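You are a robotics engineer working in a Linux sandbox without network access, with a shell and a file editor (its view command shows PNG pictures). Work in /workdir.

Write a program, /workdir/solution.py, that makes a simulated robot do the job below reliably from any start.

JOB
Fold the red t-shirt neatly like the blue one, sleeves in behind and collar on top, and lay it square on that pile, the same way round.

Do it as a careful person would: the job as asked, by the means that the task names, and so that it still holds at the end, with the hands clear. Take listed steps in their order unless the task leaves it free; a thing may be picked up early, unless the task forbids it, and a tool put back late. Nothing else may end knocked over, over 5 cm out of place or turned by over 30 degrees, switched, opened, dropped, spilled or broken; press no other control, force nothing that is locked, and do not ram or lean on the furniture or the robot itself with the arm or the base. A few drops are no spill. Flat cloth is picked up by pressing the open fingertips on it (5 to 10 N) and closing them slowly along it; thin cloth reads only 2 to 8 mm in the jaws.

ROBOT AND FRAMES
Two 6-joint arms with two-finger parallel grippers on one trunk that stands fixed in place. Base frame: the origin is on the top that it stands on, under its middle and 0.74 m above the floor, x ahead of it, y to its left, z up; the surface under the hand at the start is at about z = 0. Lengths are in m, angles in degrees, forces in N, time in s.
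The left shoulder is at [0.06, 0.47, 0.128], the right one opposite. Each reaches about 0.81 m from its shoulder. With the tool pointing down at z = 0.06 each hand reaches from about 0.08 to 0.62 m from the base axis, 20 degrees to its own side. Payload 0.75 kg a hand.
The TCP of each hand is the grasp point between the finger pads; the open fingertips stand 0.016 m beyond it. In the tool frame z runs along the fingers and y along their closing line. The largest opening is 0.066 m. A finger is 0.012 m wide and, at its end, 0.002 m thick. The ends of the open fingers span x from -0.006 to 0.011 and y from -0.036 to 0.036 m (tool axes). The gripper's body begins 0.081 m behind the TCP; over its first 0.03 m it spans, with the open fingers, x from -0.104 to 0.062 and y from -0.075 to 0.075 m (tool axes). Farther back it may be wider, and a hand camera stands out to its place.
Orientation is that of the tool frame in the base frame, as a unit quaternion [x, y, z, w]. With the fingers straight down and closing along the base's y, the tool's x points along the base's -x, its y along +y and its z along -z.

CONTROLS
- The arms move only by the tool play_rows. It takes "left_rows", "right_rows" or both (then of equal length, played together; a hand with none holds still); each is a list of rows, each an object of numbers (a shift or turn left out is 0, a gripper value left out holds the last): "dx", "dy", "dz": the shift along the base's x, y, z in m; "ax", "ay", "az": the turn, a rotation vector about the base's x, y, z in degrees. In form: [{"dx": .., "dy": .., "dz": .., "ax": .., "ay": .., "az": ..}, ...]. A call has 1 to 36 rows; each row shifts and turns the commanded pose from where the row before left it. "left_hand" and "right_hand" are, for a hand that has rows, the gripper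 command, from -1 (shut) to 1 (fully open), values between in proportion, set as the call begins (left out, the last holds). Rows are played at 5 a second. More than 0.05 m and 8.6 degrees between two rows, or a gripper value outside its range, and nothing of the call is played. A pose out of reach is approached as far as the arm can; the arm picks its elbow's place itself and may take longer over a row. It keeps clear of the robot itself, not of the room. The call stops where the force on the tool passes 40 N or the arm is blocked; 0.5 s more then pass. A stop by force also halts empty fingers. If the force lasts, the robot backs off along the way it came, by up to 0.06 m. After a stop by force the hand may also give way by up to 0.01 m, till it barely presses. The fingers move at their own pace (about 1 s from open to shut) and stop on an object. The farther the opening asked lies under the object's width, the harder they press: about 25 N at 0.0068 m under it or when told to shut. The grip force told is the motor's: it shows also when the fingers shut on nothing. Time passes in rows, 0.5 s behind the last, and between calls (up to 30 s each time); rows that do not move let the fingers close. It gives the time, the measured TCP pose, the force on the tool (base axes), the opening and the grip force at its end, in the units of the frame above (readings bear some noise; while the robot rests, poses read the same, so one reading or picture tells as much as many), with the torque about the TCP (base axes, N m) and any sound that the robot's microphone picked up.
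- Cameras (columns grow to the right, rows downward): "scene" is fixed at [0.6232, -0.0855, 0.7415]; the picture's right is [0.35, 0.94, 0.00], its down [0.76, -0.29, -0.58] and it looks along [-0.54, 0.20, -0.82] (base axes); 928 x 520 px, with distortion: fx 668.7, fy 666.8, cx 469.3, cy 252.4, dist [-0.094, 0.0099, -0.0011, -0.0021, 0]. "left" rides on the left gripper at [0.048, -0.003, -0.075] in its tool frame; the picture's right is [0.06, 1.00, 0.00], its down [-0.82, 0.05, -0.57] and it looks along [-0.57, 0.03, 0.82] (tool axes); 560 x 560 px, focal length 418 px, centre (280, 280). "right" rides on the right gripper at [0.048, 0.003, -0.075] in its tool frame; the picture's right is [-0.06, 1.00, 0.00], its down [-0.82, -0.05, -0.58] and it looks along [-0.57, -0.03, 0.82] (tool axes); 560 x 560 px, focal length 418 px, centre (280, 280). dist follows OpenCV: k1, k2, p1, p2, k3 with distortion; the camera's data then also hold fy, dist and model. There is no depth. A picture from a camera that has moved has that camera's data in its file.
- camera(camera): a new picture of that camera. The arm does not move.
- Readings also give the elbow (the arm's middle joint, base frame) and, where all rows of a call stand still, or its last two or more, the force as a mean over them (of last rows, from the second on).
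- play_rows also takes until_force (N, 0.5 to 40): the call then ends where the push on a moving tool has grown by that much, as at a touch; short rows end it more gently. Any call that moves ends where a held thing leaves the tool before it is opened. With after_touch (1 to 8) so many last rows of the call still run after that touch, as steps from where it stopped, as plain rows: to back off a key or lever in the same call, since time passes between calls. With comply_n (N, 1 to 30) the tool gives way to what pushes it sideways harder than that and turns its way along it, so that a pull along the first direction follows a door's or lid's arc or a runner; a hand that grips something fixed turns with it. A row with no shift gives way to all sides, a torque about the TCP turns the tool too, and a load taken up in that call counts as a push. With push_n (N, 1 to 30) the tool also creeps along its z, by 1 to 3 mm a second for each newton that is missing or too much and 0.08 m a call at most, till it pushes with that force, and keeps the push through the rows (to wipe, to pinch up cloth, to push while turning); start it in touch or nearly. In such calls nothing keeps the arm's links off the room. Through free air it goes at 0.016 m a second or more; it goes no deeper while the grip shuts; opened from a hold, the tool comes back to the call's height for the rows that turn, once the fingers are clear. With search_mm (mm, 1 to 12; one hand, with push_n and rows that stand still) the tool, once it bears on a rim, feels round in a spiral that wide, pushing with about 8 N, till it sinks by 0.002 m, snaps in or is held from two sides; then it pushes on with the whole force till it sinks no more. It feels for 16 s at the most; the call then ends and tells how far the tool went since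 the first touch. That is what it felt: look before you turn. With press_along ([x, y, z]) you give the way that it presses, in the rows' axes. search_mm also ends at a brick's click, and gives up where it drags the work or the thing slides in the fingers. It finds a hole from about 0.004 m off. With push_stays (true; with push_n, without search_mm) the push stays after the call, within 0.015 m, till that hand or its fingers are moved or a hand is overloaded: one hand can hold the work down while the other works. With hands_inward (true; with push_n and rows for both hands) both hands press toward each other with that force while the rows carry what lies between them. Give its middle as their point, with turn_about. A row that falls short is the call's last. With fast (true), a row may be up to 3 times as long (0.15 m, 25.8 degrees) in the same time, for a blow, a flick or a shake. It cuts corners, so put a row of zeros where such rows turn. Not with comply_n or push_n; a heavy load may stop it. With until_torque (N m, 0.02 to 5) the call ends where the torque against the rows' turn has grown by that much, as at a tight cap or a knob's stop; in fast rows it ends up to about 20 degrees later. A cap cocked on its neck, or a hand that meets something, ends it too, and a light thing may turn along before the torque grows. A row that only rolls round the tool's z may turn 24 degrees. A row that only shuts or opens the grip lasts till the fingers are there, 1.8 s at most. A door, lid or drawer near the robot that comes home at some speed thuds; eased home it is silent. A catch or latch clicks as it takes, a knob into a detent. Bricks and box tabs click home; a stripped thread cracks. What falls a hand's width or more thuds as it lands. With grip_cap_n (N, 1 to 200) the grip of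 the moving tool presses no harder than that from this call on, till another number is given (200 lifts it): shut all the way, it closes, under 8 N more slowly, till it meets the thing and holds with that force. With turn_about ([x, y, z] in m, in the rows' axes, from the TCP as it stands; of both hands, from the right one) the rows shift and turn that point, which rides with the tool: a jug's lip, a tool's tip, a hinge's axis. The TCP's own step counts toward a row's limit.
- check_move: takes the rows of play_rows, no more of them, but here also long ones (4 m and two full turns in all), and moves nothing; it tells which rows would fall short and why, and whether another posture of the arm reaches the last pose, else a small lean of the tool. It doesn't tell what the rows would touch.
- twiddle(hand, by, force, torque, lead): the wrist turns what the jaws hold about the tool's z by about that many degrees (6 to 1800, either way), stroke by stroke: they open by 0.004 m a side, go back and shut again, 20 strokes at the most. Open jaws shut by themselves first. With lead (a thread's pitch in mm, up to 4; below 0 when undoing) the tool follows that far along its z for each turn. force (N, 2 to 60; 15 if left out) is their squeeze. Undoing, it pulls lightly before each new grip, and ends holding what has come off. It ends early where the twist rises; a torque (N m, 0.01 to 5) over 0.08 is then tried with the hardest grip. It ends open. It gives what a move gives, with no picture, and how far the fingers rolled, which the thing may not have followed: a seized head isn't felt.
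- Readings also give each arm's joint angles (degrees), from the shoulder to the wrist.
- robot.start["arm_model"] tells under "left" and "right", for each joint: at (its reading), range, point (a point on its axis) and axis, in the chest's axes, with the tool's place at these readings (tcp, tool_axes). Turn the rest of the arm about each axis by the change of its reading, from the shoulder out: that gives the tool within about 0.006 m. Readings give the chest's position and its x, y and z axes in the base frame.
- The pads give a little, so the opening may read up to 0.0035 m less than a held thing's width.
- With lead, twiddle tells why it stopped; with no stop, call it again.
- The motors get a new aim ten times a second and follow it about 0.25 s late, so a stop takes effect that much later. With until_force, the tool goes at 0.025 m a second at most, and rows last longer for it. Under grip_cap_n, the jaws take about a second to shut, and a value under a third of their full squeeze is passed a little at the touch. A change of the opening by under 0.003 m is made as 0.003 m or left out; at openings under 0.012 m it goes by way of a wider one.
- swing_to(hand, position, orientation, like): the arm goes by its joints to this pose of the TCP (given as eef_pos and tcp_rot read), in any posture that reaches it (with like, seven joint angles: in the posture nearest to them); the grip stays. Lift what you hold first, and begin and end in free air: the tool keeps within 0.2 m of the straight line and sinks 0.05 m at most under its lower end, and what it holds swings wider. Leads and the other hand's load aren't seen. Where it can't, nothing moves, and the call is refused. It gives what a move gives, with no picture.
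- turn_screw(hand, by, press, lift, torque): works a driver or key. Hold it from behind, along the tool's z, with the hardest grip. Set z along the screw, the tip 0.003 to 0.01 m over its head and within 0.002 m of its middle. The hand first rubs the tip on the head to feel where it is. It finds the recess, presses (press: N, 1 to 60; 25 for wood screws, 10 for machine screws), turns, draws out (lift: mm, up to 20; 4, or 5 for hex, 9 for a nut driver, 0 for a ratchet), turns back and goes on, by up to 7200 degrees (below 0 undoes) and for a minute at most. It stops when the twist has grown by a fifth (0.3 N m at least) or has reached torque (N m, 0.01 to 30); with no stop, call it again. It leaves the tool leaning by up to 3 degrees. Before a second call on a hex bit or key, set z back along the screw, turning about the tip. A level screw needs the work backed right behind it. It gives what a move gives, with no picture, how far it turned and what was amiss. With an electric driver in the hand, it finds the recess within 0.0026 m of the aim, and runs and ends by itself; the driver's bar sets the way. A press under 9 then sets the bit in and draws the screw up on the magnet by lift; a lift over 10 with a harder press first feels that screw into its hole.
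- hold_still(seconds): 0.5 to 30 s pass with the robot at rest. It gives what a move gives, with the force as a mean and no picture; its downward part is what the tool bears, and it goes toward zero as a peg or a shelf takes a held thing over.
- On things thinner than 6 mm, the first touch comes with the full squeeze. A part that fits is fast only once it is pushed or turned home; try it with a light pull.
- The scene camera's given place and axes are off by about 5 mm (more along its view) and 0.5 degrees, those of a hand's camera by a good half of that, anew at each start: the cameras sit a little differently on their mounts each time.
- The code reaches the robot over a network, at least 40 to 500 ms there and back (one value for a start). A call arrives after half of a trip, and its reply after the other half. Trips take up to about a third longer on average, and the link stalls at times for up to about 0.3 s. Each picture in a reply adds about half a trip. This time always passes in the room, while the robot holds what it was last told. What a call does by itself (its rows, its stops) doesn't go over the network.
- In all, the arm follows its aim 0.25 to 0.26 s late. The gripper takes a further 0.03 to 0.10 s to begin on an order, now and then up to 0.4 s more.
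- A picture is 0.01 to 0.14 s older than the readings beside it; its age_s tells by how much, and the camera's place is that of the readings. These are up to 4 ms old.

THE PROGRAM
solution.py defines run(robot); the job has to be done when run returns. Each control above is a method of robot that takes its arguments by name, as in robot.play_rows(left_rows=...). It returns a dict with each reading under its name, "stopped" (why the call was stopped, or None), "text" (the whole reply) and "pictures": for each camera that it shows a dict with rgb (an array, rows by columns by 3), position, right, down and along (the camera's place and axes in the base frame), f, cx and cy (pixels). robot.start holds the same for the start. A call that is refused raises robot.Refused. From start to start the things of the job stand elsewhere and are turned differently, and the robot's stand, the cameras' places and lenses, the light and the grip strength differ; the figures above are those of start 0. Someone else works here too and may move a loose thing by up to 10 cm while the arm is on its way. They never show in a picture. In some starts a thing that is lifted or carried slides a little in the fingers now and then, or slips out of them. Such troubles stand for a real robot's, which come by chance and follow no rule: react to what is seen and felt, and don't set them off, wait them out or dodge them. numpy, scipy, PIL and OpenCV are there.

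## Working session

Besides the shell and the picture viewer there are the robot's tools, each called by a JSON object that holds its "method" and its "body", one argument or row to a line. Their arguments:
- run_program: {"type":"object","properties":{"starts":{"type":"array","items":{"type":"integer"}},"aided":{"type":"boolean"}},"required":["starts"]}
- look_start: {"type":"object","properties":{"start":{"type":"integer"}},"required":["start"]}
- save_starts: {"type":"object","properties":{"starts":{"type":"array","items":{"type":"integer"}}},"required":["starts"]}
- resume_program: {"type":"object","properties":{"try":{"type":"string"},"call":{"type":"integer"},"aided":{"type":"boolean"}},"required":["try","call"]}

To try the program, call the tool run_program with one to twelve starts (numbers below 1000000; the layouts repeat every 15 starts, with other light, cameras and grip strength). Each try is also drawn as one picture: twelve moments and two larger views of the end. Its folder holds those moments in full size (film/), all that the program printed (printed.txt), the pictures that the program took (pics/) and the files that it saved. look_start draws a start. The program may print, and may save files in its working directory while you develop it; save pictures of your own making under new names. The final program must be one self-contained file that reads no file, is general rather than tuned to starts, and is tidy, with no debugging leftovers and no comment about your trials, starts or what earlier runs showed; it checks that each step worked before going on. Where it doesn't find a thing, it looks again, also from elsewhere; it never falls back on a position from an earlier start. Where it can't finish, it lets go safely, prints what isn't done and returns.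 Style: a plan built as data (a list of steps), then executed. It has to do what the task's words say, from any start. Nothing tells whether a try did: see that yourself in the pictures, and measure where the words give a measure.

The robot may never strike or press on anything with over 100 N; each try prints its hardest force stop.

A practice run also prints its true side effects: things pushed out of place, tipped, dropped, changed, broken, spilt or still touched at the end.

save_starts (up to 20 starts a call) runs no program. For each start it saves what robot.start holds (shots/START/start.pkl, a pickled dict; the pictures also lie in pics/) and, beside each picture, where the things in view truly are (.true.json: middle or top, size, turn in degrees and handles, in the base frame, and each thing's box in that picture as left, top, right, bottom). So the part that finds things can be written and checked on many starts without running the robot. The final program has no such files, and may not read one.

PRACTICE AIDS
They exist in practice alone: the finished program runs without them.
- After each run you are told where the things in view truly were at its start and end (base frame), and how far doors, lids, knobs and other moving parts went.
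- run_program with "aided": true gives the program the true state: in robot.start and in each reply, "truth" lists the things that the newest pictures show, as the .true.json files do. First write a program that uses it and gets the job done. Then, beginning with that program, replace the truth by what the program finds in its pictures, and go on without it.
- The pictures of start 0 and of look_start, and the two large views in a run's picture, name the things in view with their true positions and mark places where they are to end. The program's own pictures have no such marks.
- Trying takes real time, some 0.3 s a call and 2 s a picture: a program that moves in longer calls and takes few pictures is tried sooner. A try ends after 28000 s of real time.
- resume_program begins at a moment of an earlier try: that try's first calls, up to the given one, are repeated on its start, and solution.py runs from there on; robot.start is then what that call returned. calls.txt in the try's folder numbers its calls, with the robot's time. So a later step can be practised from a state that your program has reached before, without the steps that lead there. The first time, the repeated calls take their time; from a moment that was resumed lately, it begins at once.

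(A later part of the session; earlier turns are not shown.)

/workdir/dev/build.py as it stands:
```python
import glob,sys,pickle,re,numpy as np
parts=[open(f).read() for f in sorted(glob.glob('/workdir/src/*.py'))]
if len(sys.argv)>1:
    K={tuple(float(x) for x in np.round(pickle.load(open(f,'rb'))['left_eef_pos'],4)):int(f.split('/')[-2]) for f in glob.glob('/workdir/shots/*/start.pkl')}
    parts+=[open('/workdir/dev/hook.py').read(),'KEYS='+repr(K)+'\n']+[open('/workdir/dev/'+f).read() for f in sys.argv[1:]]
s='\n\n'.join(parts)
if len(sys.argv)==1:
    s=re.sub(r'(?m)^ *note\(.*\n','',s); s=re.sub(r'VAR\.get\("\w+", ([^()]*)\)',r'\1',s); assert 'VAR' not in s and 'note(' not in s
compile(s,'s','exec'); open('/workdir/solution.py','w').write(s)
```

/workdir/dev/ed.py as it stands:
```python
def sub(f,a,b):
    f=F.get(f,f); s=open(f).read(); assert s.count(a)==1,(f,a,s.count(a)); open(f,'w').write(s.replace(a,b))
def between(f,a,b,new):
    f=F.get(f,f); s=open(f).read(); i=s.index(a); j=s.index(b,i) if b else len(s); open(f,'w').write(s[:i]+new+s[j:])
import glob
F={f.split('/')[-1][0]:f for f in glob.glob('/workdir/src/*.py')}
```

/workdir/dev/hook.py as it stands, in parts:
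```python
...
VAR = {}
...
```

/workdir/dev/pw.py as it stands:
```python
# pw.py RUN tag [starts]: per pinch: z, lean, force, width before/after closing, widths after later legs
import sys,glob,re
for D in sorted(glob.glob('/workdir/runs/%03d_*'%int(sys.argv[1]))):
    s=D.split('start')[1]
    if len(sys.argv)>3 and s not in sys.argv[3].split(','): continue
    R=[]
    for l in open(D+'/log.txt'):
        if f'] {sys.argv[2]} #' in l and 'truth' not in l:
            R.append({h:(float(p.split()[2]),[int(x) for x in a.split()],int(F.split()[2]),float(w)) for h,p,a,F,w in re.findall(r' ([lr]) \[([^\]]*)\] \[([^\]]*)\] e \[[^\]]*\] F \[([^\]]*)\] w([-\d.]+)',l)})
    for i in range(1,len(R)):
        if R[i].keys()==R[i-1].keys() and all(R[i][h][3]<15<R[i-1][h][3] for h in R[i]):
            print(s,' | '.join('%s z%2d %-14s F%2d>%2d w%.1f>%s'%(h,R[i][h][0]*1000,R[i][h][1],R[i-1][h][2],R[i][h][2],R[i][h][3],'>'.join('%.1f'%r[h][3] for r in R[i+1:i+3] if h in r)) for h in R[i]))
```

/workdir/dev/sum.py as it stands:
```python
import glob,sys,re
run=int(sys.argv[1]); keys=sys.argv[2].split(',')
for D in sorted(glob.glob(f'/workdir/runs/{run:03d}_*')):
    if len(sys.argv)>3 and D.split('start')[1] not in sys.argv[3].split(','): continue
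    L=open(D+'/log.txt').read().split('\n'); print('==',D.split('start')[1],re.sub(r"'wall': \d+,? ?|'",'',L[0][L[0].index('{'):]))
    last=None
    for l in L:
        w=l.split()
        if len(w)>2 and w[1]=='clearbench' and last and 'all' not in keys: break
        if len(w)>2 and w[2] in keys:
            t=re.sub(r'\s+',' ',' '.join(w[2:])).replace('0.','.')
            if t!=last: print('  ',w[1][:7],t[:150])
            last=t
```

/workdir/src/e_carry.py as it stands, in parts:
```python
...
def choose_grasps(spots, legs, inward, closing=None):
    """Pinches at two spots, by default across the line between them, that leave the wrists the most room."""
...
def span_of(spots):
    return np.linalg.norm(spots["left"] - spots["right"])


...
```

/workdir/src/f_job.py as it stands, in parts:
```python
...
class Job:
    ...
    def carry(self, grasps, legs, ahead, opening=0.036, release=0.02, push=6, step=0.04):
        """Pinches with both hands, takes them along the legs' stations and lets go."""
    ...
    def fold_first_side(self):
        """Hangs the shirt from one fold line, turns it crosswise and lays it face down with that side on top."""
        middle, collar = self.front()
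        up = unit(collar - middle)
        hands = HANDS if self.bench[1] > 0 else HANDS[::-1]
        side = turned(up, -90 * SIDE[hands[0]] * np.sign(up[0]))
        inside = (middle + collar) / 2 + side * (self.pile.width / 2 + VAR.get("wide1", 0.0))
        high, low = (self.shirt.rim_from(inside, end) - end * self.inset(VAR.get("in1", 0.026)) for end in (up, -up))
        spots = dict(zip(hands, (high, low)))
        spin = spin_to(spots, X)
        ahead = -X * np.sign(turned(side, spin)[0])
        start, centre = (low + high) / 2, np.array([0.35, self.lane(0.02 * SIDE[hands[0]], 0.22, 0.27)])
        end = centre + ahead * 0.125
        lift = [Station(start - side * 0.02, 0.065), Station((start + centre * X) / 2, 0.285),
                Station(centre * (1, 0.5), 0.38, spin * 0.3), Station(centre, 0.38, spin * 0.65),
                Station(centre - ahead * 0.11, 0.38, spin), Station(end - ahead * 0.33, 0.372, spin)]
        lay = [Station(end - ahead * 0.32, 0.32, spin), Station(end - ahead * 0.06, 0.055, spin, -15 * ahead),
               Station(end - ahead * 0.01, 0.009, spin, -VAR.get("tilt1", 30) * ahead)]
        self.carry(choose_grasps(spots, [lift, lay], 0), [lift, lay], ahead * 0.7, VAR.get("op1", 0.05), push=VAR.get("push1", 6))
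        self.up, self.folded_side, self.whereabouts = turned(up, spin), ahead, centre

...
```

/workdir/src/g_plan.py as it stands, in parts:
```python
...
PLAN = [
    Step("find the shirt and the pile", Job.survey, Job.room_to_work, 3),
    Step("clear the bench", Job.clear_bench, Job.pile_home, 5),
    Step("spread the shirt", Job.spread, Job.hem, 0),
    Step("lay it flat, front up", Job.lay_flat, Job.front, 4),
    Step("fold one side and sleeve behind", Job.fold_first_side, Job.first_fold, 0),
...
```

```bash
cd /workdir; python3 dev/sum.py 15 side1,SETBACK; python3 dev/pw.py 15 foldfirstside; cd dev; python3 top.py 5 340 .24 15:15:=left_foldfirst@0_3,~scene_foldfirstside@0,foldfirstside@-1
```

```text
== 15 {patience: 0, peek: foldfirstside, op1: 0.062, in1: 0.036, push1: 9}
   foldfir side1 [ .207 -.02 ] [-1. .013] .005 waist .079 neck .097 taper -.138
15 l z 2 [1, 3, -1]     F 9> 6 w5.5>4.6>4.6 | r z 3 [191, 28, 6]   F 8> 8 w4.2>3.6>3.6
```

View /workdir/pics/m.png

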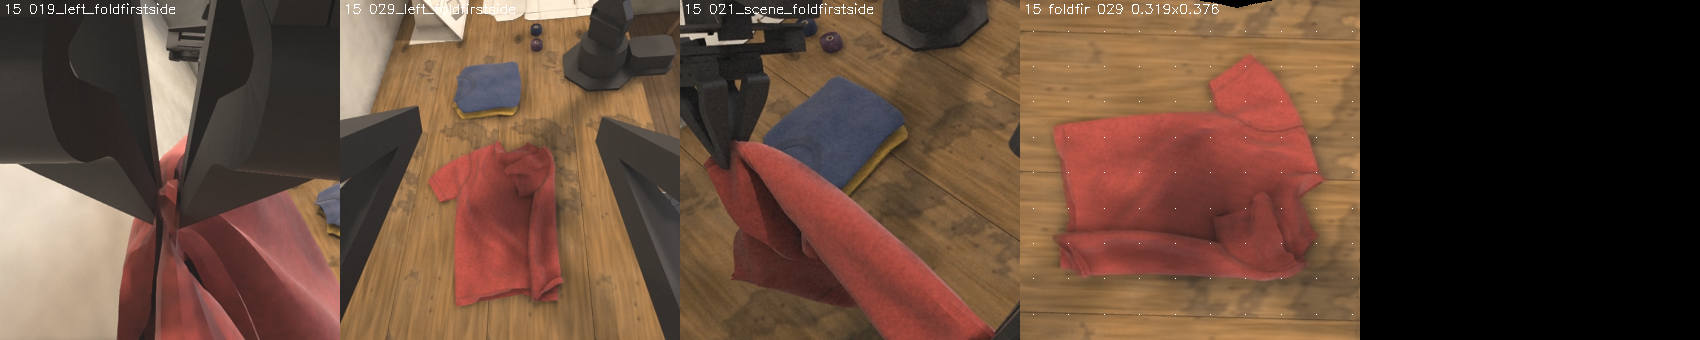

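```bash
cd /workdir; python3 - <<'E'
exec(open('dev/ed.py').read())
sub('f','''        self.carry(choose_grasps(spots, [lift, lay], 0), [lift, lay], ahead * 0.7,''','''        legs = [[at._replace(span=span_of(spots) + VAR.get("taut1", 0.008)) for at in leg] for leg in (lift, lay)]
        self.carry(choose_grasps(spots, legs, 0), legs, ahead * 0.7,''')
E
cat > dev/res.py <<'E'
TABLE_OF_VARS = {'all': dict(wall=900, patience=0, peek='foldfirstside', taut1=.014)}
PLAN[:] = [PLAN[0], PLAN[4]]
E
python3 dev/build.py res.py; for s in 15 21 22; do grep "foldfirstside #" runs/014_start$s/log.txt | grep -v truth | tail -6 | head -3 | cut -c20-170 | sed 's/  */ /g'; done
```

```text
 #52 t78 l [0.164 0.041 0.002] [ 0 0 -1] e [-1 -1 -1] F [-1 0 6] w4.7 r [0.448 0.049 0.003] [191 28 6] e [-1 1 -1] F [0 1 6] w4.4 
 #54 t86 l [0.554 0.119 0.358] [-90 34 -34] e [ -1 -1 -14] F [-5 3 -4] w4.0 r [ 0.558 -0.157 0.362] [100 32 30] e [ 3 3 -10] F [-7 -4 -7] w4.0
 #56 t89 l [0.234 0.119 0.02 ] [-90 31 -11] e [-1 -1 11] F [ 0 -1 1] w4.0 r [ 0.232 -0.168 0.021] [100 31 11] e [-3 -8 12] F [0 1 2] w4.0 
 #54 t94 l [ 0.459 -0.062 0.009] [-194 33 -9] e [1 0 0] F [-3 4 6] w3.9 r [ 0.147 -0.041 0.005] [-4 0 0] e [ 0 -1 0] F [ 0 -2 2] w4.2 
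 #56 t102 l [0.555 0.174 0.36 ] [-100 32 -29] e [ 0 -1 -12] F [-2 1 0] w3.6 r [ 0.55 -0.129 0.365] [90 34 33] e [-4 6 -6] F [-4 -1 0] w3.9 
 #58 t106 l [0.237 0.177 0.021] [-100 31 -11] e [ 2 3 12] F [ 0 -1 2] w3.6 r [ 0.239 -0.139 0.019] [91 31 11] e [ 3 -5 10] F [0 1 3] w3.9 
 #51 t90 l [ 0.158 -0.022 0.005] [-6 0 -1] e [0 0 0] F [0 4 6] w4.5 r [ 0.469 -0.051 0.001] [174 6 0] e [ 2 -2 -2] F [0 1 6] w3.9 
 #53 t98 l [0.552 0.031 0.356] [-90 40 -45] e [ -3 -5 -15] F [-4 3 -2] w4.3 r [ 0.556 -0.272 0.363] [90 28 21] e [ 1 0 -9] F [-5 -2 -2] w3.5 
 #55 t102 l [0.234 0.04 0.021] [-90 31 -11] e [-2 4 12] F [ 1 -1 2] w4.3 r [ 0.234 -0.271 0.021] [90 21 -1] e [-1 0 12] F [0 0 2] w3.5 
```

{"method": "resume_program", "body": {
  "try": "014_start15",
  "call": 43
}}

```text
start 15: the program ran to its end; ended at 118 s after 34 calls; force stops 0; side effects: none; picture: runs/016_start15/film.png
truly, at the start (base frame, m): red merino t-shirt middle [0.375, 0.013, 0.023], its own corners (two of the hem, then the upper outer ends) [[0.284, 0.019, 0.002], [0.335, -0.057, 0.015], [0.403, -0.087, 0.011], [0.37, 0.12, 0.001]], the middle of its top edge [0.468, -0.05, 0.015], 24% lying open; folded blue t-shirt middle [0.385, -0.384, 0.03], turned -89.0 degrees; folded yellow t-shirt middle [0.391, -0.378, 0.01], turned -91.0 degrees; bare cloth beam middle [0.225, 0.408, 0.016], turned -90.0 degrees; black reed middle [0.527, 0.408, 0.047], turned -90.0 degrees
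truly, at the end (base frame, m): red merino t-shirt middle [0.32, -0.026, 0.006], its own corners (two of the hem, then the upper outer ends) [[0.259, 0.161, 0.022], [0.39, 0.174, 0.002], [0.514, -0.107, 0.005], [0.335, -0.122, 0.008]], the middle of its top edge [0.313, -0.193, 0.002], 75% lying open; folded blue t-shirt middle [0.385, -0.384, 0.03], turned -89.0 degrees; folded yellow t-shirt middle [0.391, -0.378, 0.01], turned -91.0 degrees; bare cloth beam middle [0.225, 0.408, 0.016], turned -90.0 degrees; purple spool middle [0.24, -0.565, 0.011], turned -90.0 degrees
```

```bash
cd /workdir; python3 dev/sum.py 16 side1,SETBACK; python3 dev/pw.py 16 foldfirstside; grep "foldfirstside #" runs/016_start15/log.txt | grep -v truth | tail -6 | head -3 | cut -c20-170 | sed 's/  */ /g'; cd dev; python3 top.py 3 340 .24 16:15:~scene_foldfirstside@0,foldfirstside@-1 14:15:foldfirstside
```

```text
== 15 {patience: 0, peek: foldfirstside, taut1: 0.014}
   foldfir side1 [ .209 -.014] [-.999 -.043] .004 waist .084 neck .095 taper -.139
15 l z 2 [1, 0, -1]     F10> 7 w5.9>4.2>4.2 | r z 3 [190, 30, 6]   F 6> 7 w3.4>3.4>3.4
 #20 t104 l [0.555 0.122 0.359] [-90 34 -33] e [ 1 -6 -13] F [-2 0 -1] w4.2 r [ 0.558 -0.168 0.363] [100 33 30] e [ 3 0 -8] F [0 0 0] w3.4 
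 #24 t108 l [0.233 0.138 0.017] [-90 31 -11] e [-3 10 8] F [1 0 3] w4.2 r [ 0.233 -0.169 0.018] [100 31 10] e [-3 0 9] F [0 0 2] w3.4 
 #28 t109 l [0.233 0.139 0.017] [-90 31 -11] e [1 1 0] F [ 1 -2 2] w20.1 r [ 0.232 -0.17 0.016] [100 31 10] e [ 0 -1 -2] F [ 0 -2 1] w20.3 
```

View /workdir/pics/m.png

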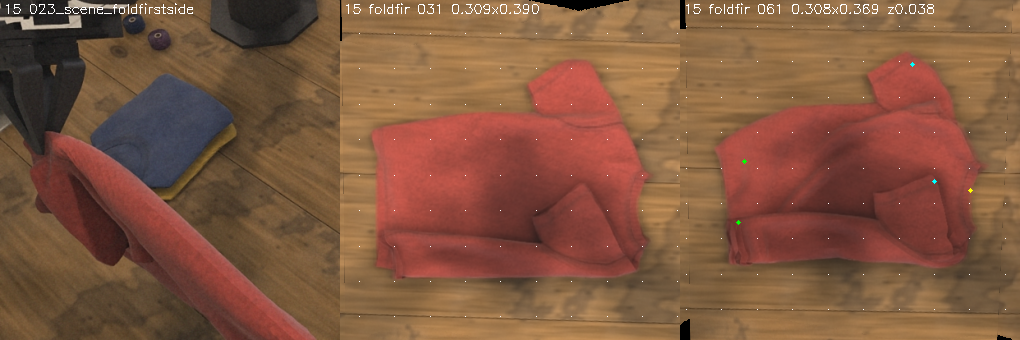

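```bash
cd /workdir && wc -l src/*.py && cat src/a_geometry.py src/b_vision.py
```

```text
  141 src/a_geometry.py
  176 src/b_vision.py
   91 src/c_shape.py
  144 src/d_arms.py
   59 src/e_carry.py
  475 src/f_job.py
   52 src/g_plan.py
 1138 total
"""Spreads the red t-shirt, folds it like the blue one and lays it on that pile."""
import collections
import contextlib
import itertools

import cv2
import numpy as np
from scipy.optimize import least_squares
from scipy.spatial.transform import Rotation


class Trouble(Exception):
    """A step did not have the result that it should have."""


class Missed(Trouble):
    """A step broke off without harm and can simply be begun again."""


def expect(condition, complaint, kind=Trouble):
    if not condition:
        raise kind(complaint)


# ---------------------------------------------------------------- plane geometry

X, Y = np.eye(2)


def unit(v):
    return np.asarray(v, float) / (np.linalg.norm(v) + 1e-12)


def heading(v):
    return np.degrees(np.arctan2(v[1], v[0]))


def way(angle):
    return np.array([np.cos(np.radians(angle)), np.sin(np.radians(angle))])


def turned(v, angle):
    return np.asarray(v, float) @ np.array([way(angle), way(angle + 90)])


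def wrap(angle, period=360):
    return (angle + period / 2) % period - period / 2


# ---------------------------------------------------------------- the arms
# A pose is [x, y, z, yaw, lean x, lean y] of the fingertips. At yaw 0 the jaws close
# along y; the lean, in degrees from straight down, is the way that the fingers point.

HANDS = ("left", "right")
SIDE = {"left": 1, "right": -1}
SHOULDER = {hand: np.array([0.06, 0.47 * SIDE[hand], 0.128]) for hand in HANDS}
UPPER_ARM, FOREARM, WIDE_OPEN, TRUNK_RADIUS = 0.306, 0.3, 0.066, 0.04
WRIST, TCP, FINGERTIP = np.array([(0, 0, -0.2), (0, 0, 0), (0.002, 0, 0.016)])  # in the tool frame
DOWN = Rotation.from_quat([0, 1, 0, 0])
GRIPPER_BALLS = np.array([
    (0, 0, -0.02, 0.015), (0, 0, -0.055, 0.028), (0, 0.055, -0.09, 0.028), (0, -0.055, -0.09, 0.028),
    (0, 0, -0.1, 0.038), (-0.078, 0, -0.1, 0.034), (0.048, 0, -0.085, 0.018),
    (0, 0, -0.15, 0.038), (0, 0, -0.2, 0.042)])


def leaning(lean):
    return Rotation.from_rotvec([lean[1], -lean[0], 0], degrees=True)


def attitude(pose):
    return leaning(pose[4:]) * Rotation.from_euler("z", pose[3], degrees=True) * DOWN


def on_tool(pose, points):
    return pose[:3] + attitude(pose).apply(points - FINGERTIP)


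def as_pose(hand, tcp, rotation):
    along = rotation.apply([0, 0, 1])
    lean = unit(along[:2]) * np.degrees(np.arccos(np.clip(-along[2], -1, 1)))
    yaw = heading((leaning(lean).inv() * rotation).apply([-1, 0, 0]))
    out = heading(tcp + rotation.apply(WRIST) - SHOULDER[hand])
    return np.r_[tcp + rotation.apply(FINGERTIP), out + wrap(yaw - out), lean]


def shifted(pose, across=(0, 0), up=0.0):
    return pose + np.r_[across, up, 0, 0, 0]


def posture(hand, pose):
    """Wrist and elbow as seen from the shoulder, the wrist's bend (down, sideways) and its roll."""
    wrist = on_tool(pose, WRIST) - SHOULDER[hand]
    out = heading(wrist)
    span = np.clip(np.linalg.norm(wrist), 0.05, UPPER_ARM + FOREARM - 1e-6)
    slope = np.arctan2(np.hypot(*wrist[:2]), wrist[2])
    slope += np.arccos((FOREARM ** 2 + span ** 2 - UPPER_ARM ** 2) / (2 * FOREARM * span))
    forearm = Rotation.from_euler("ZY", [np.radians(out), slope])
    twist, pitch, roll = (forearm.inv() * attitude(pose)).as_euler("ZYZ", degrees=True)
    roll = out - pose[3] + wrap(roll - out + pose[3])
    return wrist, wrist - forearm.apply([0, 0, FOREARM]), pitch * way(twist), roll


def strain(hand, pose):
    """1 where the pose lies too far out for the arm, -1 where too near or the wrist too straight, else 0."""
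    wrist, _, bend, _ = posture(hand, pose)
    if np.linalg.norm(wrist) > 0.586 or np.linalg.norm(bend) > 118:
        return 1
    straight = bend[0] + 0.3 * abs(bend[1]) < 16
    return -1 if straight or np.hypot(*wrist[:2]) < (0.23 if wrist[2] < 0.25 else 0.1) else 0


def meets_trunk(pose):
    centres = on_tool(pose, GRIPPER_BALLS[:, :3])
    return (np.hypot(*centres[:, :2].T) - GRIPPER_BALLS[:, 3]).min() < TRUNK_RADIUS


def within_reach(hand, pose):
    """The pose, leant and rolled as little as the arm needs to get there."""
    pose = np.array(pose, float)
    out = unit(pose[:2] - SHOULDER[hand][:2])
    for _ in range(90):
        need = strain(hand, pose) * out - meets_trunk(pose) * X
        if not need.any():
            break
        pose[4:] += need
    roll = posture(hand, pose)[3]
    pose[3] += roll - np.clip(roll, -165, 165)
    return pose


def arm_balls(hand, pose):
    """Centres and radii of balls that cover the gripper and the forearm."""
    wrist, elbow, _, _ = posture(hand, pose)
    forearm = SHOULDER[hand] + np.linspace(wrist, elbow, 7)[1:]
    centres = np.vstack([on_tool(pose, GRIPPER_BALLS[:, :3]), forearm])
    return centres, np.r_[GRIPPER_BALLS[:, 3], [0.04] * len(forearm)]


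def gap_between(poses):
    (a, ra), (b, rb) = (arm_balls(hand, poses[hand]) for hand in HANDS)
    return (np.linalg.norm(a[:, None] - b, axis=2) - ra[:, None] - rb).min()
# ---------------------------------------------------------------- pictures

class Grid:
    """A level raster in the base frame: rows run along x, columns along y."""

    def __init__(self, low, high, cell):
        self.low, self.cell = np.array(low, float), cell
        self.shape = tuple(np.round((np.array(high) - self.low) / cell).astype(int))
        self.xy = self.low + cell * np.moveaxis(np.indices(self.shape), 0, -1)

    def place(self, index):
        return self.low + self.cell * np.asarray(index)

    def sample(self, image, xy):
        index = np.round((np.asarray(xy) - self.low) / self.cell).astype(int)
        index = np.clip(index, 0, np.array(self.shape) - 1)
        return image[index[..., 0], index[..., 1]]


TABLE = Grid((0.0, -0.85), (0.75, 0.85), 0.002)


def blur(image, sigma):
    return cv2.GaussianBlur(np.asarray(image, np.float32), (0, 0), sigma)


def morph(mask, operation, radius):
    disc = cv2.getStructuringElement(cv2.MORPH_ELLIPSE, (2 * radius + 1,) * 2)
    return cv2.morphologyEx(mask.astype(np.uint8), operation, disc) > 0


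def blur_within(image, mask, sigma):
    return blur(image * mask, sigma) / (blur(mask, sigma) + 1e-6)


def finger_zone(shape, opening):
    """The part of a hand camera's picture in which its own fingers can show."""
    zone = np.zeros(shape, np.uint8)
    rim = np.array([(-600, 330), (160, 125), (195, 240), (85, 560), (-600, 560)], float)
    rim[:, 0] += (WIDE_OPEN - opening) / 2 * np.array([0, 4300, 4500, 11000, 0])
    for outline in (rim, rim * (-1, 1) + (560, 0)):
        cv2.fillPoly(zone, [np.round(outline * shape[0] / 560).astype(np.int32)], 1)
    return zone > 0


class View:
    """A picture, its colour classes and its camera, whose pose can be corrected."""

    def __init__(self, picture, tcp=None, opening=WIDE_OPEN):
        self.rgb = np.asarray(picture["rgb"], np.float32)
        self.position = np.array(picture["position"], float)
        self.axes = np.array([picture[key] for key in ("right", "down", "along")], float)
        self.focal = np.array([picture["f"], picture.get("fy") or picture["f"]])
        self.centre = np.array([picture["cx"], picture["cy"]])
        self.lens = np.array([0] * 5 if picture.get("dist") is None else picture["dist"][:5], float)
        self.fix = np.zeros(6)
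        fingers = np.zeros(self.rgb.shape[:2], bool)
        if tcp is None:
            self.pivot, self.doubt = self.position, np.repeat([np.radians(0.3), 0.004], 3)
        else:
            self.pivot, self.doubt = np.array(tcp, float), np.repeat([np.radians(3), 0.005], 3)
            fingers = finger_zone(fingers.shape, opening)
        self.light = np.log(self.rgb.mean(2) + 4)
        red, green, blue = np.moveaxis(np.log(blur(self.rgb, 1.2) + 4), 2, 0)
        warm, yellow = red - green, green - blue
        brown = ~fingers & (warm > 0.1) & (warm < 0.45) & (yellow > 0.2) & (yellow < 0.7)
        if brown.mean() > 0.02:  # the table top serves as the white balance
            warm, yellow = warm - np.median(warm[brown]) + 0.25, yellow - np.median(yellow[brown]) + 0.39
        red = (warm - yellow > 0.22) & (warm > 0.42) & (yellow < 0.32)
        wood = (abs(warm - 0.25) < 0.13) & (abs(yellow - 0.39) < 0.19)
        blue = (yellow < 0) & (warm + yellow < -0.06)
        self.clear = ~morph(morph(fingers & ~(red | wood | blue), cv2.MORPH_OPEN, 6), cv2.MORPH_DILATE, 6)
        self.red, self.wood, self.blue = (mask & self.clear for mask in (red, wood, blue))

    def camera(self, fix=None):
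        fix = self.fix if fix is None else fix
        turn = Rotation.from_rotvec(fix[:3])
        return self.pivot + turn.apply(self.position - self.pivot) + fix[3:], turn.apply(self.axes)

    def distort(self, p):
        k1, k2, p1, p2, k3 = self.lens
        x, y = p[..., 0], p[..., 1]
        r = np.minimum(x * x + y * y, 2)
        gain = 1 + r * (k1 + r * (k2 + r * k3))
        return np.stack([x * gain + 2 * p1 * x * y + p2 * (r + 2 * x * x),
                         y * gain + 2 * p2 * x * y + p1 * (r + 2 * y * y)], -1)

    def pixels(self, xy, z=0.0):
        position, axes = self.camera()
        seen = (np.asarray(xy) - position[:2]) @ axes[:, :2].T + (z - position[2]) * axes[:, 2]
        flat = np.clip(seen[..., :2] / np.maximum(seen[..., 2:], 1e-6), -3, 3)
        return self.centre + self.focal * (self.distort(flat) if self.lens.any() else flat)

    def ground(self, pixels, z=0.0, fix=None):
        position, axes = self.camera(fix)
        flat = bent = (np.asarray(pixels, float) - self.centre) / self.focal
        for _ in range(5 if self.lens.any() else 0):
            flat = flat + bent - self.distort(flat)
        rays = flat @ axes[:2] + axes[2]
        return position[:2] + rays[..., :2] * (z - position[2]) / np.minimum(rays[..., 2:], -1e-3)

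    def aim(self):
        """The place on the table that shows where there is the most room between the fingers."""
        row = int(0.66 * len(self.clear))
        return self.ground((np.flatnonzero(self.clear[row]).mean(), row))

    def from_above(self, layers, grid=TABLE, z=0.0):
        """The named layers as seen on the level plane at height z."""
        where = self.pixels(grid.xy, z).astype(np.float32)
        images = []
        for layer in (getattr(self, name) for name in layers):
            image = cv2.remap(layer.astype(np.float32), where, None, cv2.INTER_LINEAR)
            images.append(image > 0.5 if layer.dtype == bool else image)
        return images

    def grain(self):
        """The pattern of the bare table top, zero elsewhere."""
        light, wood = self.from_above(("light", "wood"))
        wood = morph(morph(wood, cv2.MORPH_CLOSE, 2), cv2.MORPH_ERODE, 5)
        return np.tanh((blur_within(light, wood, 1.2) - blur_within(light, wood, 6)) / 0.08) * wood


def matches(a, b, search, size):
    """Places that show the same patch of table in two grain pictures."""
    a, b = (np.pad(image, search) for image in (a, b))
    found = []
    for i, j in itertools.product(*(range(search, n - search - size, size // 2) for n in a.shape)):
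        patch = a[i:i + size, j:j + size]
        window = b[i - search:i + size + search, j - search:j + size + search]
        if min(np.count_nonzero(patch), np.count_nonzero(window)) < 0.6 * size ** 2:
            continue
        energy = cv2.matchTemplate(window ** 2, (patch != 0).astype(np.float32), cv2.TM_CCORR)
        own = (patch ** 2).sum()
        score = cv2.matchTemplate(window, patch, cv2.TM_CCORR) / np.sqrt(own * np.maximum(energy, own / 4))
        _, best, _, (c, r) = cv2.minMaxLoc(score)
        if best < 0.5 or not (0 < r < 2 * search and 0 < c < 2 * search):
            continue
        before, after = np.array([score[r - 1, c], score[r, c - 1]]), np.array([score[r + 1, c], score[r, c + 1]])
        sharpness = 2 * best - before - after
        if sharpness.min() > 0.015:
            here = np.array([i, j]) - search + (size - 1) / 2
            found.append((here, here + (r, c) - search + (after - before) / (2 * sharpness)))
    if len(found) < 6:
        return None
    here, there = (TABLE.place(side) for side in zip(*found))
    _, agree = cv2.estimateAffine2D(here, there, ransacReprojThreshold=0.003 + search * 0.0001)
    agree = agree.ravel() > 0
    return (here[agree], there[agree]) if agree.sum() >= 6 else None


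def register(views, chart=None):
    """Corrects the cameras so that their pictures of the table agree with each other and the chart."""
    doubt = np.array([view.doubt for view in views])
    ties = []

    def misfit(x):
        fixes = x.reshape(-1, 6) * doubt
        parts = [x]
        for i, here, j, there in ties:
            gap = views[i].ground(here, fix=fixes[i])
            gap -= views[j].ground(there, fix=fixes[j]) if j < len(views) else there
            parts.append(np.arcsinh(gap.ravel() / 0.001) / 2)
        return np.concatenate(parts)

    for search, size in ((55, 56), (16, 48), (6, 40)):
        grains = [view.grain() for view in views] + ([] if chart is None else [chart])
        ties.clear()
        for i, j in itertools.combinations(range(len(grains)), 2):
            pairs = matches(grains[i], grains[j], search, size)
            if pairs:
                ties.append((i, views[i].pixels(pairs[0]), j, views[j].pixels(pairs[1]) if j < len(views) else pairs[1]))
        if ties:
            first = (np.array([view.fix for view in views]) / doubt).ravel()
            for view, fix in zip(views, least_squares(misfit, first, method="lm").x.reshape(-1, 6) * doubt):
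                view.fix = fix
    return [sum(len(tie[1]) for tie in ties if k in (tie[0], tie[2])) for k in range(len(views))]
```

```bash
cd /workdir && cat src/c_shape.py
```

```text
class Box(collections.namedtuple("Box", "middle up length width")):
    def beyond(self, points):
        """How far points lie outside the box."""
        return (abs(turned(points - self.middle, -heading(self.up))) - np.array(self[2:]) / 2).max(-1)


class Shape:
    """The largest patch of one colour that all the views show on a level plane."""

    def __init__(self, views, colour, z):
        self.views, self.colour, self.z = views, colour, z
        coloured, clear = np.swapaxes([view.from_above((colour, "clear"), z=z) for view in views], 0, 1)
        mask = morph(morph(clear.any(0) & (coloured | ~clear).all(0), cv2.MORPH_CLOSE, 1), cv2.MORPH_OPEN, 1)
        rims = cv2.findContours(mask.astype(np.uint8), cv2.RETR_EXTERNAL, cv2.CHAIN_APPROX_NONE)[0]
        rim = max(rims, key=cv2.contourArea, default=np.zeros((1, 1, 2), np.int32))
        self.mask = cv2.drawContours(np.zeros(TABLE.shape, np.uint8), [rim], 0, 1, cv2.FILLED) > 0
        self.outline = TABLE.place(rim[:, 0, ::-1])
        self.area = self.mask.sum() * TABLE.cell ** 2
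        self.middle = TABLE.xy[self.mask].mean(0)
        self.found = self.area > 0.008
        self.unseen = TABLE.xy[morph(self.mask, cv2.MORPH_DILATE, 2) & ~clear.any(0)]
        self.whole = self.found and not len(self.unseen)

    def has_moved(self, view):
        """Whether a close view shows the patch elsewhere."""
        coloured, wood, clear = view.from_above((self.colour, "wood", "clear"), z=self.z)
        wrong = coloured & ~morph(self.mask, cv2.MORPH_DILATE, 8) | wood & morph(self.mask, cv2.MORPH_ERODE, 8)
        near = clear & (np.linalg.norm(TABLE.xy - view.pivot[:2], axis=2) < 0.09)
        note("moved", (wrong & near).sum() / max(1, near.sum()))
        return (wrong & near).sum() > 0.07 * near.sum()

    def farthest(self, direction):
        return self.outline[np.argmax(self.outline @ direction)]

    def farthest_from(self, point):
        return self.outline[np.argmax(np.linalg.norm(self.outline - point, axis=1))]

    def rim_from(self, start, direction):
        """Where a ray from inside last leaves the shape."""
        ray = start + np.arange(0, 0.5, 0.001)[:, None] * direction
        return ray[max(np.flatnonzero(TABLE.sample(self.mask, ray)), default=0)]

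    def edge(self, start, outward, half_length):
        """A straight stretch of the outline: its middle, outward normal and unevenness."""
        across = turned(outward, 90)
        stations = np.linspace(-half_length, half_length, 25)
        depth = np.array([(self.rim_from(start + across * s, outward) - start) @ outward for s in stations])
        slope = np.sort((depth[12:] - depth[:13]) / half_length)[2:-2].mean()
        level = depth - slope * stations
        return start + outward * np.median(level), unit(outward - slope * across), np.ptp(level)

    def inside_tip(self, tip, depth):
        """The point that lies so far inside a tip of the outline."""
        cells = TABLE.xy[self.mask]
        return tip + depth * unit(cells[np.linalg.norm(cells - tip, axis=1) < 0.035].mean(0) - tip)

    def box(self, up):
        local = turned(self.outline, -heading(up))
        return Box(turned((local.min(0) + local.max(0)) / 2, heading(up)), up, *(np.ptp(local, axis=0) + TABLE.cell))

    def tightest_box(self, near):
        boxes = [self.box(turned(near, angle)) for angle in np.arange(-45, 45, 0.5)]
        return min(boxes, key=lambda box: box.length * box.width)

    def squared_box(self, near):
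        """The box that runs along the two sides and the lower edge."""
        up = self.tightest_box(near).up
        return self.box(unit(sum(turned(self.edge(self.middle, turned(up, side), 0.06)[1], -side) for side in (90, 180, 270))))

    def collar(self, up, spine):
        """The lowest point of a front neckline's seam on the line up from spine, and how clearly the seam shows."""
        grid = Grid(self.outline.min(0) - 0.01, self.outline.max(0) + 0.01, 0.001)
        allowed = TABLE.sample(self.mask, grid.xy + up * 0.027) & ~TABLE.sample(self.mask, grid.xy + up * 0.07)
        allowed &= abs((grid.xy - spine) @ turned(up, 90)) < 0.04
        best = (self.middle, 0.0)
        for view in self.views:
            light, cloth = view.from_above(("light", self.colour), grid, self.z)
            cloth = morph(morph(cloth, cv2.MORPH_CLOSE, 3) & TABLE.sample(self.mask, grid.xy), cv2.MORPH_ERODE, 4)
            if not cloth.any():
                continue
            dark = blur_within(light, cloth, 3) - blur_within(light, cloth, 1.2)
            dark = np.tanh(dark / (3 * np.median(abs(dark[cloth])) + 1e-6)).astype(np.float32) * cloth
            for radius, swing in itertools.product((0.046, 0.052, 0.058, 0.064), (-10, 0, 10)):
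                arc = (turned(up, swing) - way(heading(up) + swing + np.linspace(-60, 60, 200)).T) * radius
                kernel = np.zeros((141, 141), np.float32)
                np.add.at(kernel, tuple(np.round(70 + arc / grid.cell).astype(int).T), 1 / len(arc))
                score = cv2.filter2D(dark, -1, kernel, borderType=cv2.BORDER_CONSTANT) * allowed
                if score.max() > best[1]:
                    apex = grid.place(np.unravel_index(score.argmax(), score.shape))
                    best = (apex + (turned(up, swing) - up) * radius, score.max())
        return best
```

```bash
cd /workdir && cat src/d_arms.py src/e_carry.py
```

```text
# ---------------------------------------------------------------- moving

PARKED = {hand: np.array([0.33, 0.3 * SIDE[hand], 0.33, 0, 10, 0]) for hand in HANDS}


def pinch_pose(hand, spot, yaw, slant=0.0, floor=0.0, leeway=60):
    """The reachable pose, jaws level and nearest to this yaw and slant, with the fingertips on a spot."""
    options = itertools.product(range(-leeway, leeway + 1, 5), range(-45, 46, 3))
    for twist, lean in sorted(options, key=lambda option: 1.5 * option[0] ** 2 + (option[1] - slant) ** 2):
        pose = np.r_[spot, floor, yaw + twist, way(yaw + twist) * lean]
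        if not (strain(hand, pose) or strain(hand, shifted(pose, up=0.05)) or meets_trunk(pose)):
            return pose
    raise Trouble("the place is out of reach")


def yaws_for(hand, spot, closing):
    """The yaws, within the wrist's roll, at which the jaws close along that heading."""
    out = heading(spot - SHOULDER[hand][:2])
    nearest = wrap(closing + 90 - out, 180)
    return [out + roll for roll in (nearest, nearest - 180, nearest + 180) if abs(roll) < 160]


def view_pose(hand, target, both):
    """A high pose whose camera sees the target between the open fingers."""
    out = unit(target - SHOULDER[hand][:2])
    place = np.r_[SHOULDER[hand][:2] + 0.4 * out, 0.48 if both else 0.44]
    if both:
        place[1] = SIDE[hand] * max(SIDE[hand] * place[1], 0.07)
    sight = unit(np.r_[target, -0.09] - place)
    below = np.r_[SIDE[hand] * Y if both else -out, 0]
    below = unit(below - sight * (below @ sight))
    return as_pose(hand, place, Rotation.align_vectors([sight, below], [[-0.74, 0, 0.672], [-0.672, 0, -0.74]])[0])


def kept_apart(poses, gap=0.02):
    """The poses, within reach and with the wrists leant away from each other as needed."""
    poses = {hand: within_reach(hand, pose) for hand, pose in poses.items()}
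    for _ in range(25):
        if len(poses) < 2 or gap_between(poses) > gap:
            break
        across = unit(poses["left"][:2] - poses["right"][:2])
        poses = {hand: within_reach(hand, poses[hand] - np.r_[0, 0, 0, 0, 2 * SIDE[hand] * across]) for hand in HANDS}
    return poses


def subdivided(route, step, turn):
    """The route with enough poses between for the given shift and turn a row."""
    fine = route[:1]
    for start, end in zip(route, route[1:]):
        change = {hand: end[hand] - start[hand] for hand in start}
        count = int(np.ceil(max(max(np.linalg.norm(c[:3]) / step, (abs(c[3]) + np.linalg.norm(c[4:])) / turn, 1)
                                for c in change.values())))
        fine += [{hand: start[hand] + change[hand] * (k + 1) / count for hand in start} for k in range(count)]
    return fine


class Arms:
    """Plays routes, which are lists of {hand: pose}."""

    def __init__(self, robot):
        self.robot, self.reading = robot, robot.start
        self.shut = dict.fromkeys(HANDS, False)

    def pose(self, hand):
        return as_pose(hand, np.array(self.reading[hand + "_eef_pos"]), Rotation.from_quat(self.reading[hand + "_tcp_rot"]))

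    def moved(self, hands, across=(0, 0), up=0.0):
        return {hand: shifted(self.pose(hand), across, up) for hand in hands}

    def raised(self, hands, z):
        return {hand: shifted(self.pose(hand), up=max(0, z - self.pose(hand)[2])) for hand in hands}

    def holds(self, hand):
        return self.shut[hand] and self.reading[hand + "_width"] > 0.001

    def view(self, camera, picture=None):
        picture = picture or self.robot.camera(camera=camera)["pictures"][camera]
        if camera not in HANDS:
            return View(picture)
        return View(picture, self.reading[camera + "_eef_pos"], self.reading[camera + "_width"])

    def play(self, route, step=0.045, turn=8, opening=None, pause=0, **options):
        hands = list(route[0])
        route = [{hand: self.pose(hand) for hand in hands}] + [kept_apart(poses, 0.01) for poses in route]
        route = route[:1] + [kept_apart(poses, 0.01) for poses in subdivided(route, step, turn)[1:]]
        limit = 3 if options.get("fast") else 1
        route = subdivided(route, 0.047 * limit, 8.5 * limit) + route[-1:] * pause
        for first in range(0, len(route) - 1, 36):
            part, call = route[first:first + 37], dict(options)
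            for hand in hands:
                call[hand + "_rows"] = [self.row(a[hand], b[hand]) for a, b in zip(part, part[1:])]
                if opening is not None:
                    call[hand + "_hand"], self.shut[hand] = 2 * opening / WIDE_OPEN - 1, opening == 0
            self.reading = self.robot.play_rows(**call)
            if self.reading["stopped"] and "until_force" not in options:
                raise Trouble(self.reading["stopped"])
            if any(np.linalg.norm(self.pose(hand)[:3] - part[-1][hand][:3]) > 0.06 for hand in hands):
                raise Trouble("a hand did not get where it was sent")

    @staticmethod
    def row(start, end):
        shift = on_tool(end, TCP) - on_tool(start, TCP)
        turn = (attitude(end) * attitude(start).inv()).as_rotvec(degrees=True)
        return dict(zip(("dx", "dy", "dz", "ax", "ay", "az"), np.r_[shift, turn].tolist()))

    def park(self, hands):
        hands = [hand for hand in hands if np.linalg.norm((self.pose(hand) - PARKED[hand])[:3]) > 0.05]
        if hands:
            self.play([self.raised(hands, 0.2), {hand: PARKED[hand] for hand in hands}], step=0.07, turn=16, fast=True)

    def hover(self, grasps, opening):
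        above = [{hand: shifted(pose, up=z) for hand, pose in grasps.items()} for z in (0.16, 0.06)]
        self.play([self.raised(grasps, 0.15), kept_apart(above[0])], step=0.06, turn=14, opening=opening, fast=True)
        self.play(above[1:], step=0.035)

    def press(self, grasps, push):
        """Sets the fingertips down and pushes till they sink no more."""
        self.play([{hand: shifted(pose, up=0.01) for hand, pose in grasps.items()}], step=0.02)
        for _ in range(5):
            before = self.moved(grasps)
            self.play([before], pause=2, push_n=push, press_along=[0, 0, -1])
            if all(before[hand][2] - self.pose(hand)[2] < 0.002 for hand in grasps):
                break

    def rub(self, route, push):
        """Sets the fingertips down at the route's start and takes them along it with that push."""
        self.press(route[0], push)
        for poses in route[1:]:
            poses = {hand: shifted(pose, up=self.pose(hand)[2] - pose[2]) for hand, pose in poses.items()}
            self.play([poses], step=0.012, push_n=push, press_along=[0, 0, -1])
            expect(all(np.linalg.norm((self.pose(hand) - poses[hand])[:2]) < 0.03 for hand in poses), "the fingers are stuck")

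    def skim(self, route, z):
        """Takes the fingertips along a route just above the table, in short strokes that hold the height."""
        for poses in route[:1] + subdivided(route, 0.03, 8):
            self.play([{hand: shifted(pose, up=z) for hand, pose in poses.items()}], step=0.015, until_force=16)
            behind = max(np.linalg.norm((self.pose(hand) - poses[hand])[:2]) for hand in poses)
            expect(behind < 0.045, "the fingers are stuck")
            z += 0.002 * (behind > 0.015)

    def let_go(self, hands, ahead, opening=0.02):
        """Opens a little and wipes the pinched ridge flat on the way out."""
        self.play([self.moved(hands)], opening=opening)
        self.play([self.moved(hands, ahead * VAR.get("wipe", 0.03), VAR.get("wipeup", 0.012)), self.moved(hands, ahead * 0.05, 0.08)], step=VAR.get("wipestep", 0.045))
# ---------------------------------------------------------------- carrying with two hands

class Station(collections.namedtuple("Station", "middle z spin tilt span inward", defaults=(0, 0 * X, None, 10))):
    """Where two hands hold the line between their pinches; with no inward, they lean as at the pinch."""

    def poses(self, grasps):
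        line = (grasps["left"] - grasps["right"])[:2]
        along, span = turned(unit(line), self.spin), self.span or np.linalg.norm(line) - 0.003
        poses = {}
        for hand, grasp in grasps.items():
            lean = turned(grasp[4:], self.spin) if self.inward is None else -SIDE[hand] * along * self.inward
            poses[hand] = np.r_[self.middle + SIDE[hand] * along * span / 2, self.z, grasp[3] + self.spin, self.tilt + lean]
        return poses


class Swing(collections.namedtuple("Swing", "goals angle z tilt")):
    """Where two pinches are when they have gone so far along an arch, which stands at height z, to their goals."""

    def poses(self, grasps):
        back, up = way(self.angle)
        poses = {}
        for hand, grasp in grasps.items():
            half = (self.goals[hand] - grasp[:2]) / 2
            height = self.z + VAR.get("arch", 0.75) * up * np.linalg.norm(half)
            poses[hand] = grasp + np.r_[half * (1 - back), height, 0, -unit(half) * self.tilt]
        return poses


def choose_grasps(spots, legs, inward, closing=None):
    """Pinches at two spots, by default across the line between them, that leave the wrists the most room."""
    along = unit(spots["left"] - spots["right"])
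    closing = heading(along) + 90 if closing is None else heading(closing)
    options = []
    for yaws in itertools.product(*(yaws_for(hand, spots[hand], closing) for hand in HANDS)):
        for lean in range(inward, 46, 3):
            grasps = {hand: pinch_pose(hand, spots[hand], yaw, -SIDE[hand] * lean * (along @ way(yaw)))
                      for hand, yaw in zip(HANDS, yaws)}
            if gap_between(grasps) > 0.015:
                route = [grasps] + [at.poses(grasps) for leg in legs for at in leg]
                rolls = np.abs([[posture(hand, poses[hand])[3] for hand in HANDS] for poses in route]).max(0)
                if rolls.max() < 185:
                    options.append((rolls.sum() + 20 * np.maximum(rolls - 155, 0).sum() + 3 * lean, grasps))
                break
    expect(options, "there is no room for both hands")
    return min(options, key=lambda option: option[0])[1]


def between_hands(a, b):
    """Two spots, each given to the hand on its side."""
    return dict(zip(HANDS, sorted((a, b), key=lambda spot: -spot[1])))


def span_of(spots):
    return np.linalg.norm(spots["left"] - spots["right"])


def spin_to(spots, up):
    """The turn that brings the line between two spots square to a direction."""
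    return wrap(heading(up) + 90 - heading(spots["left"] - spots["right"]))
```

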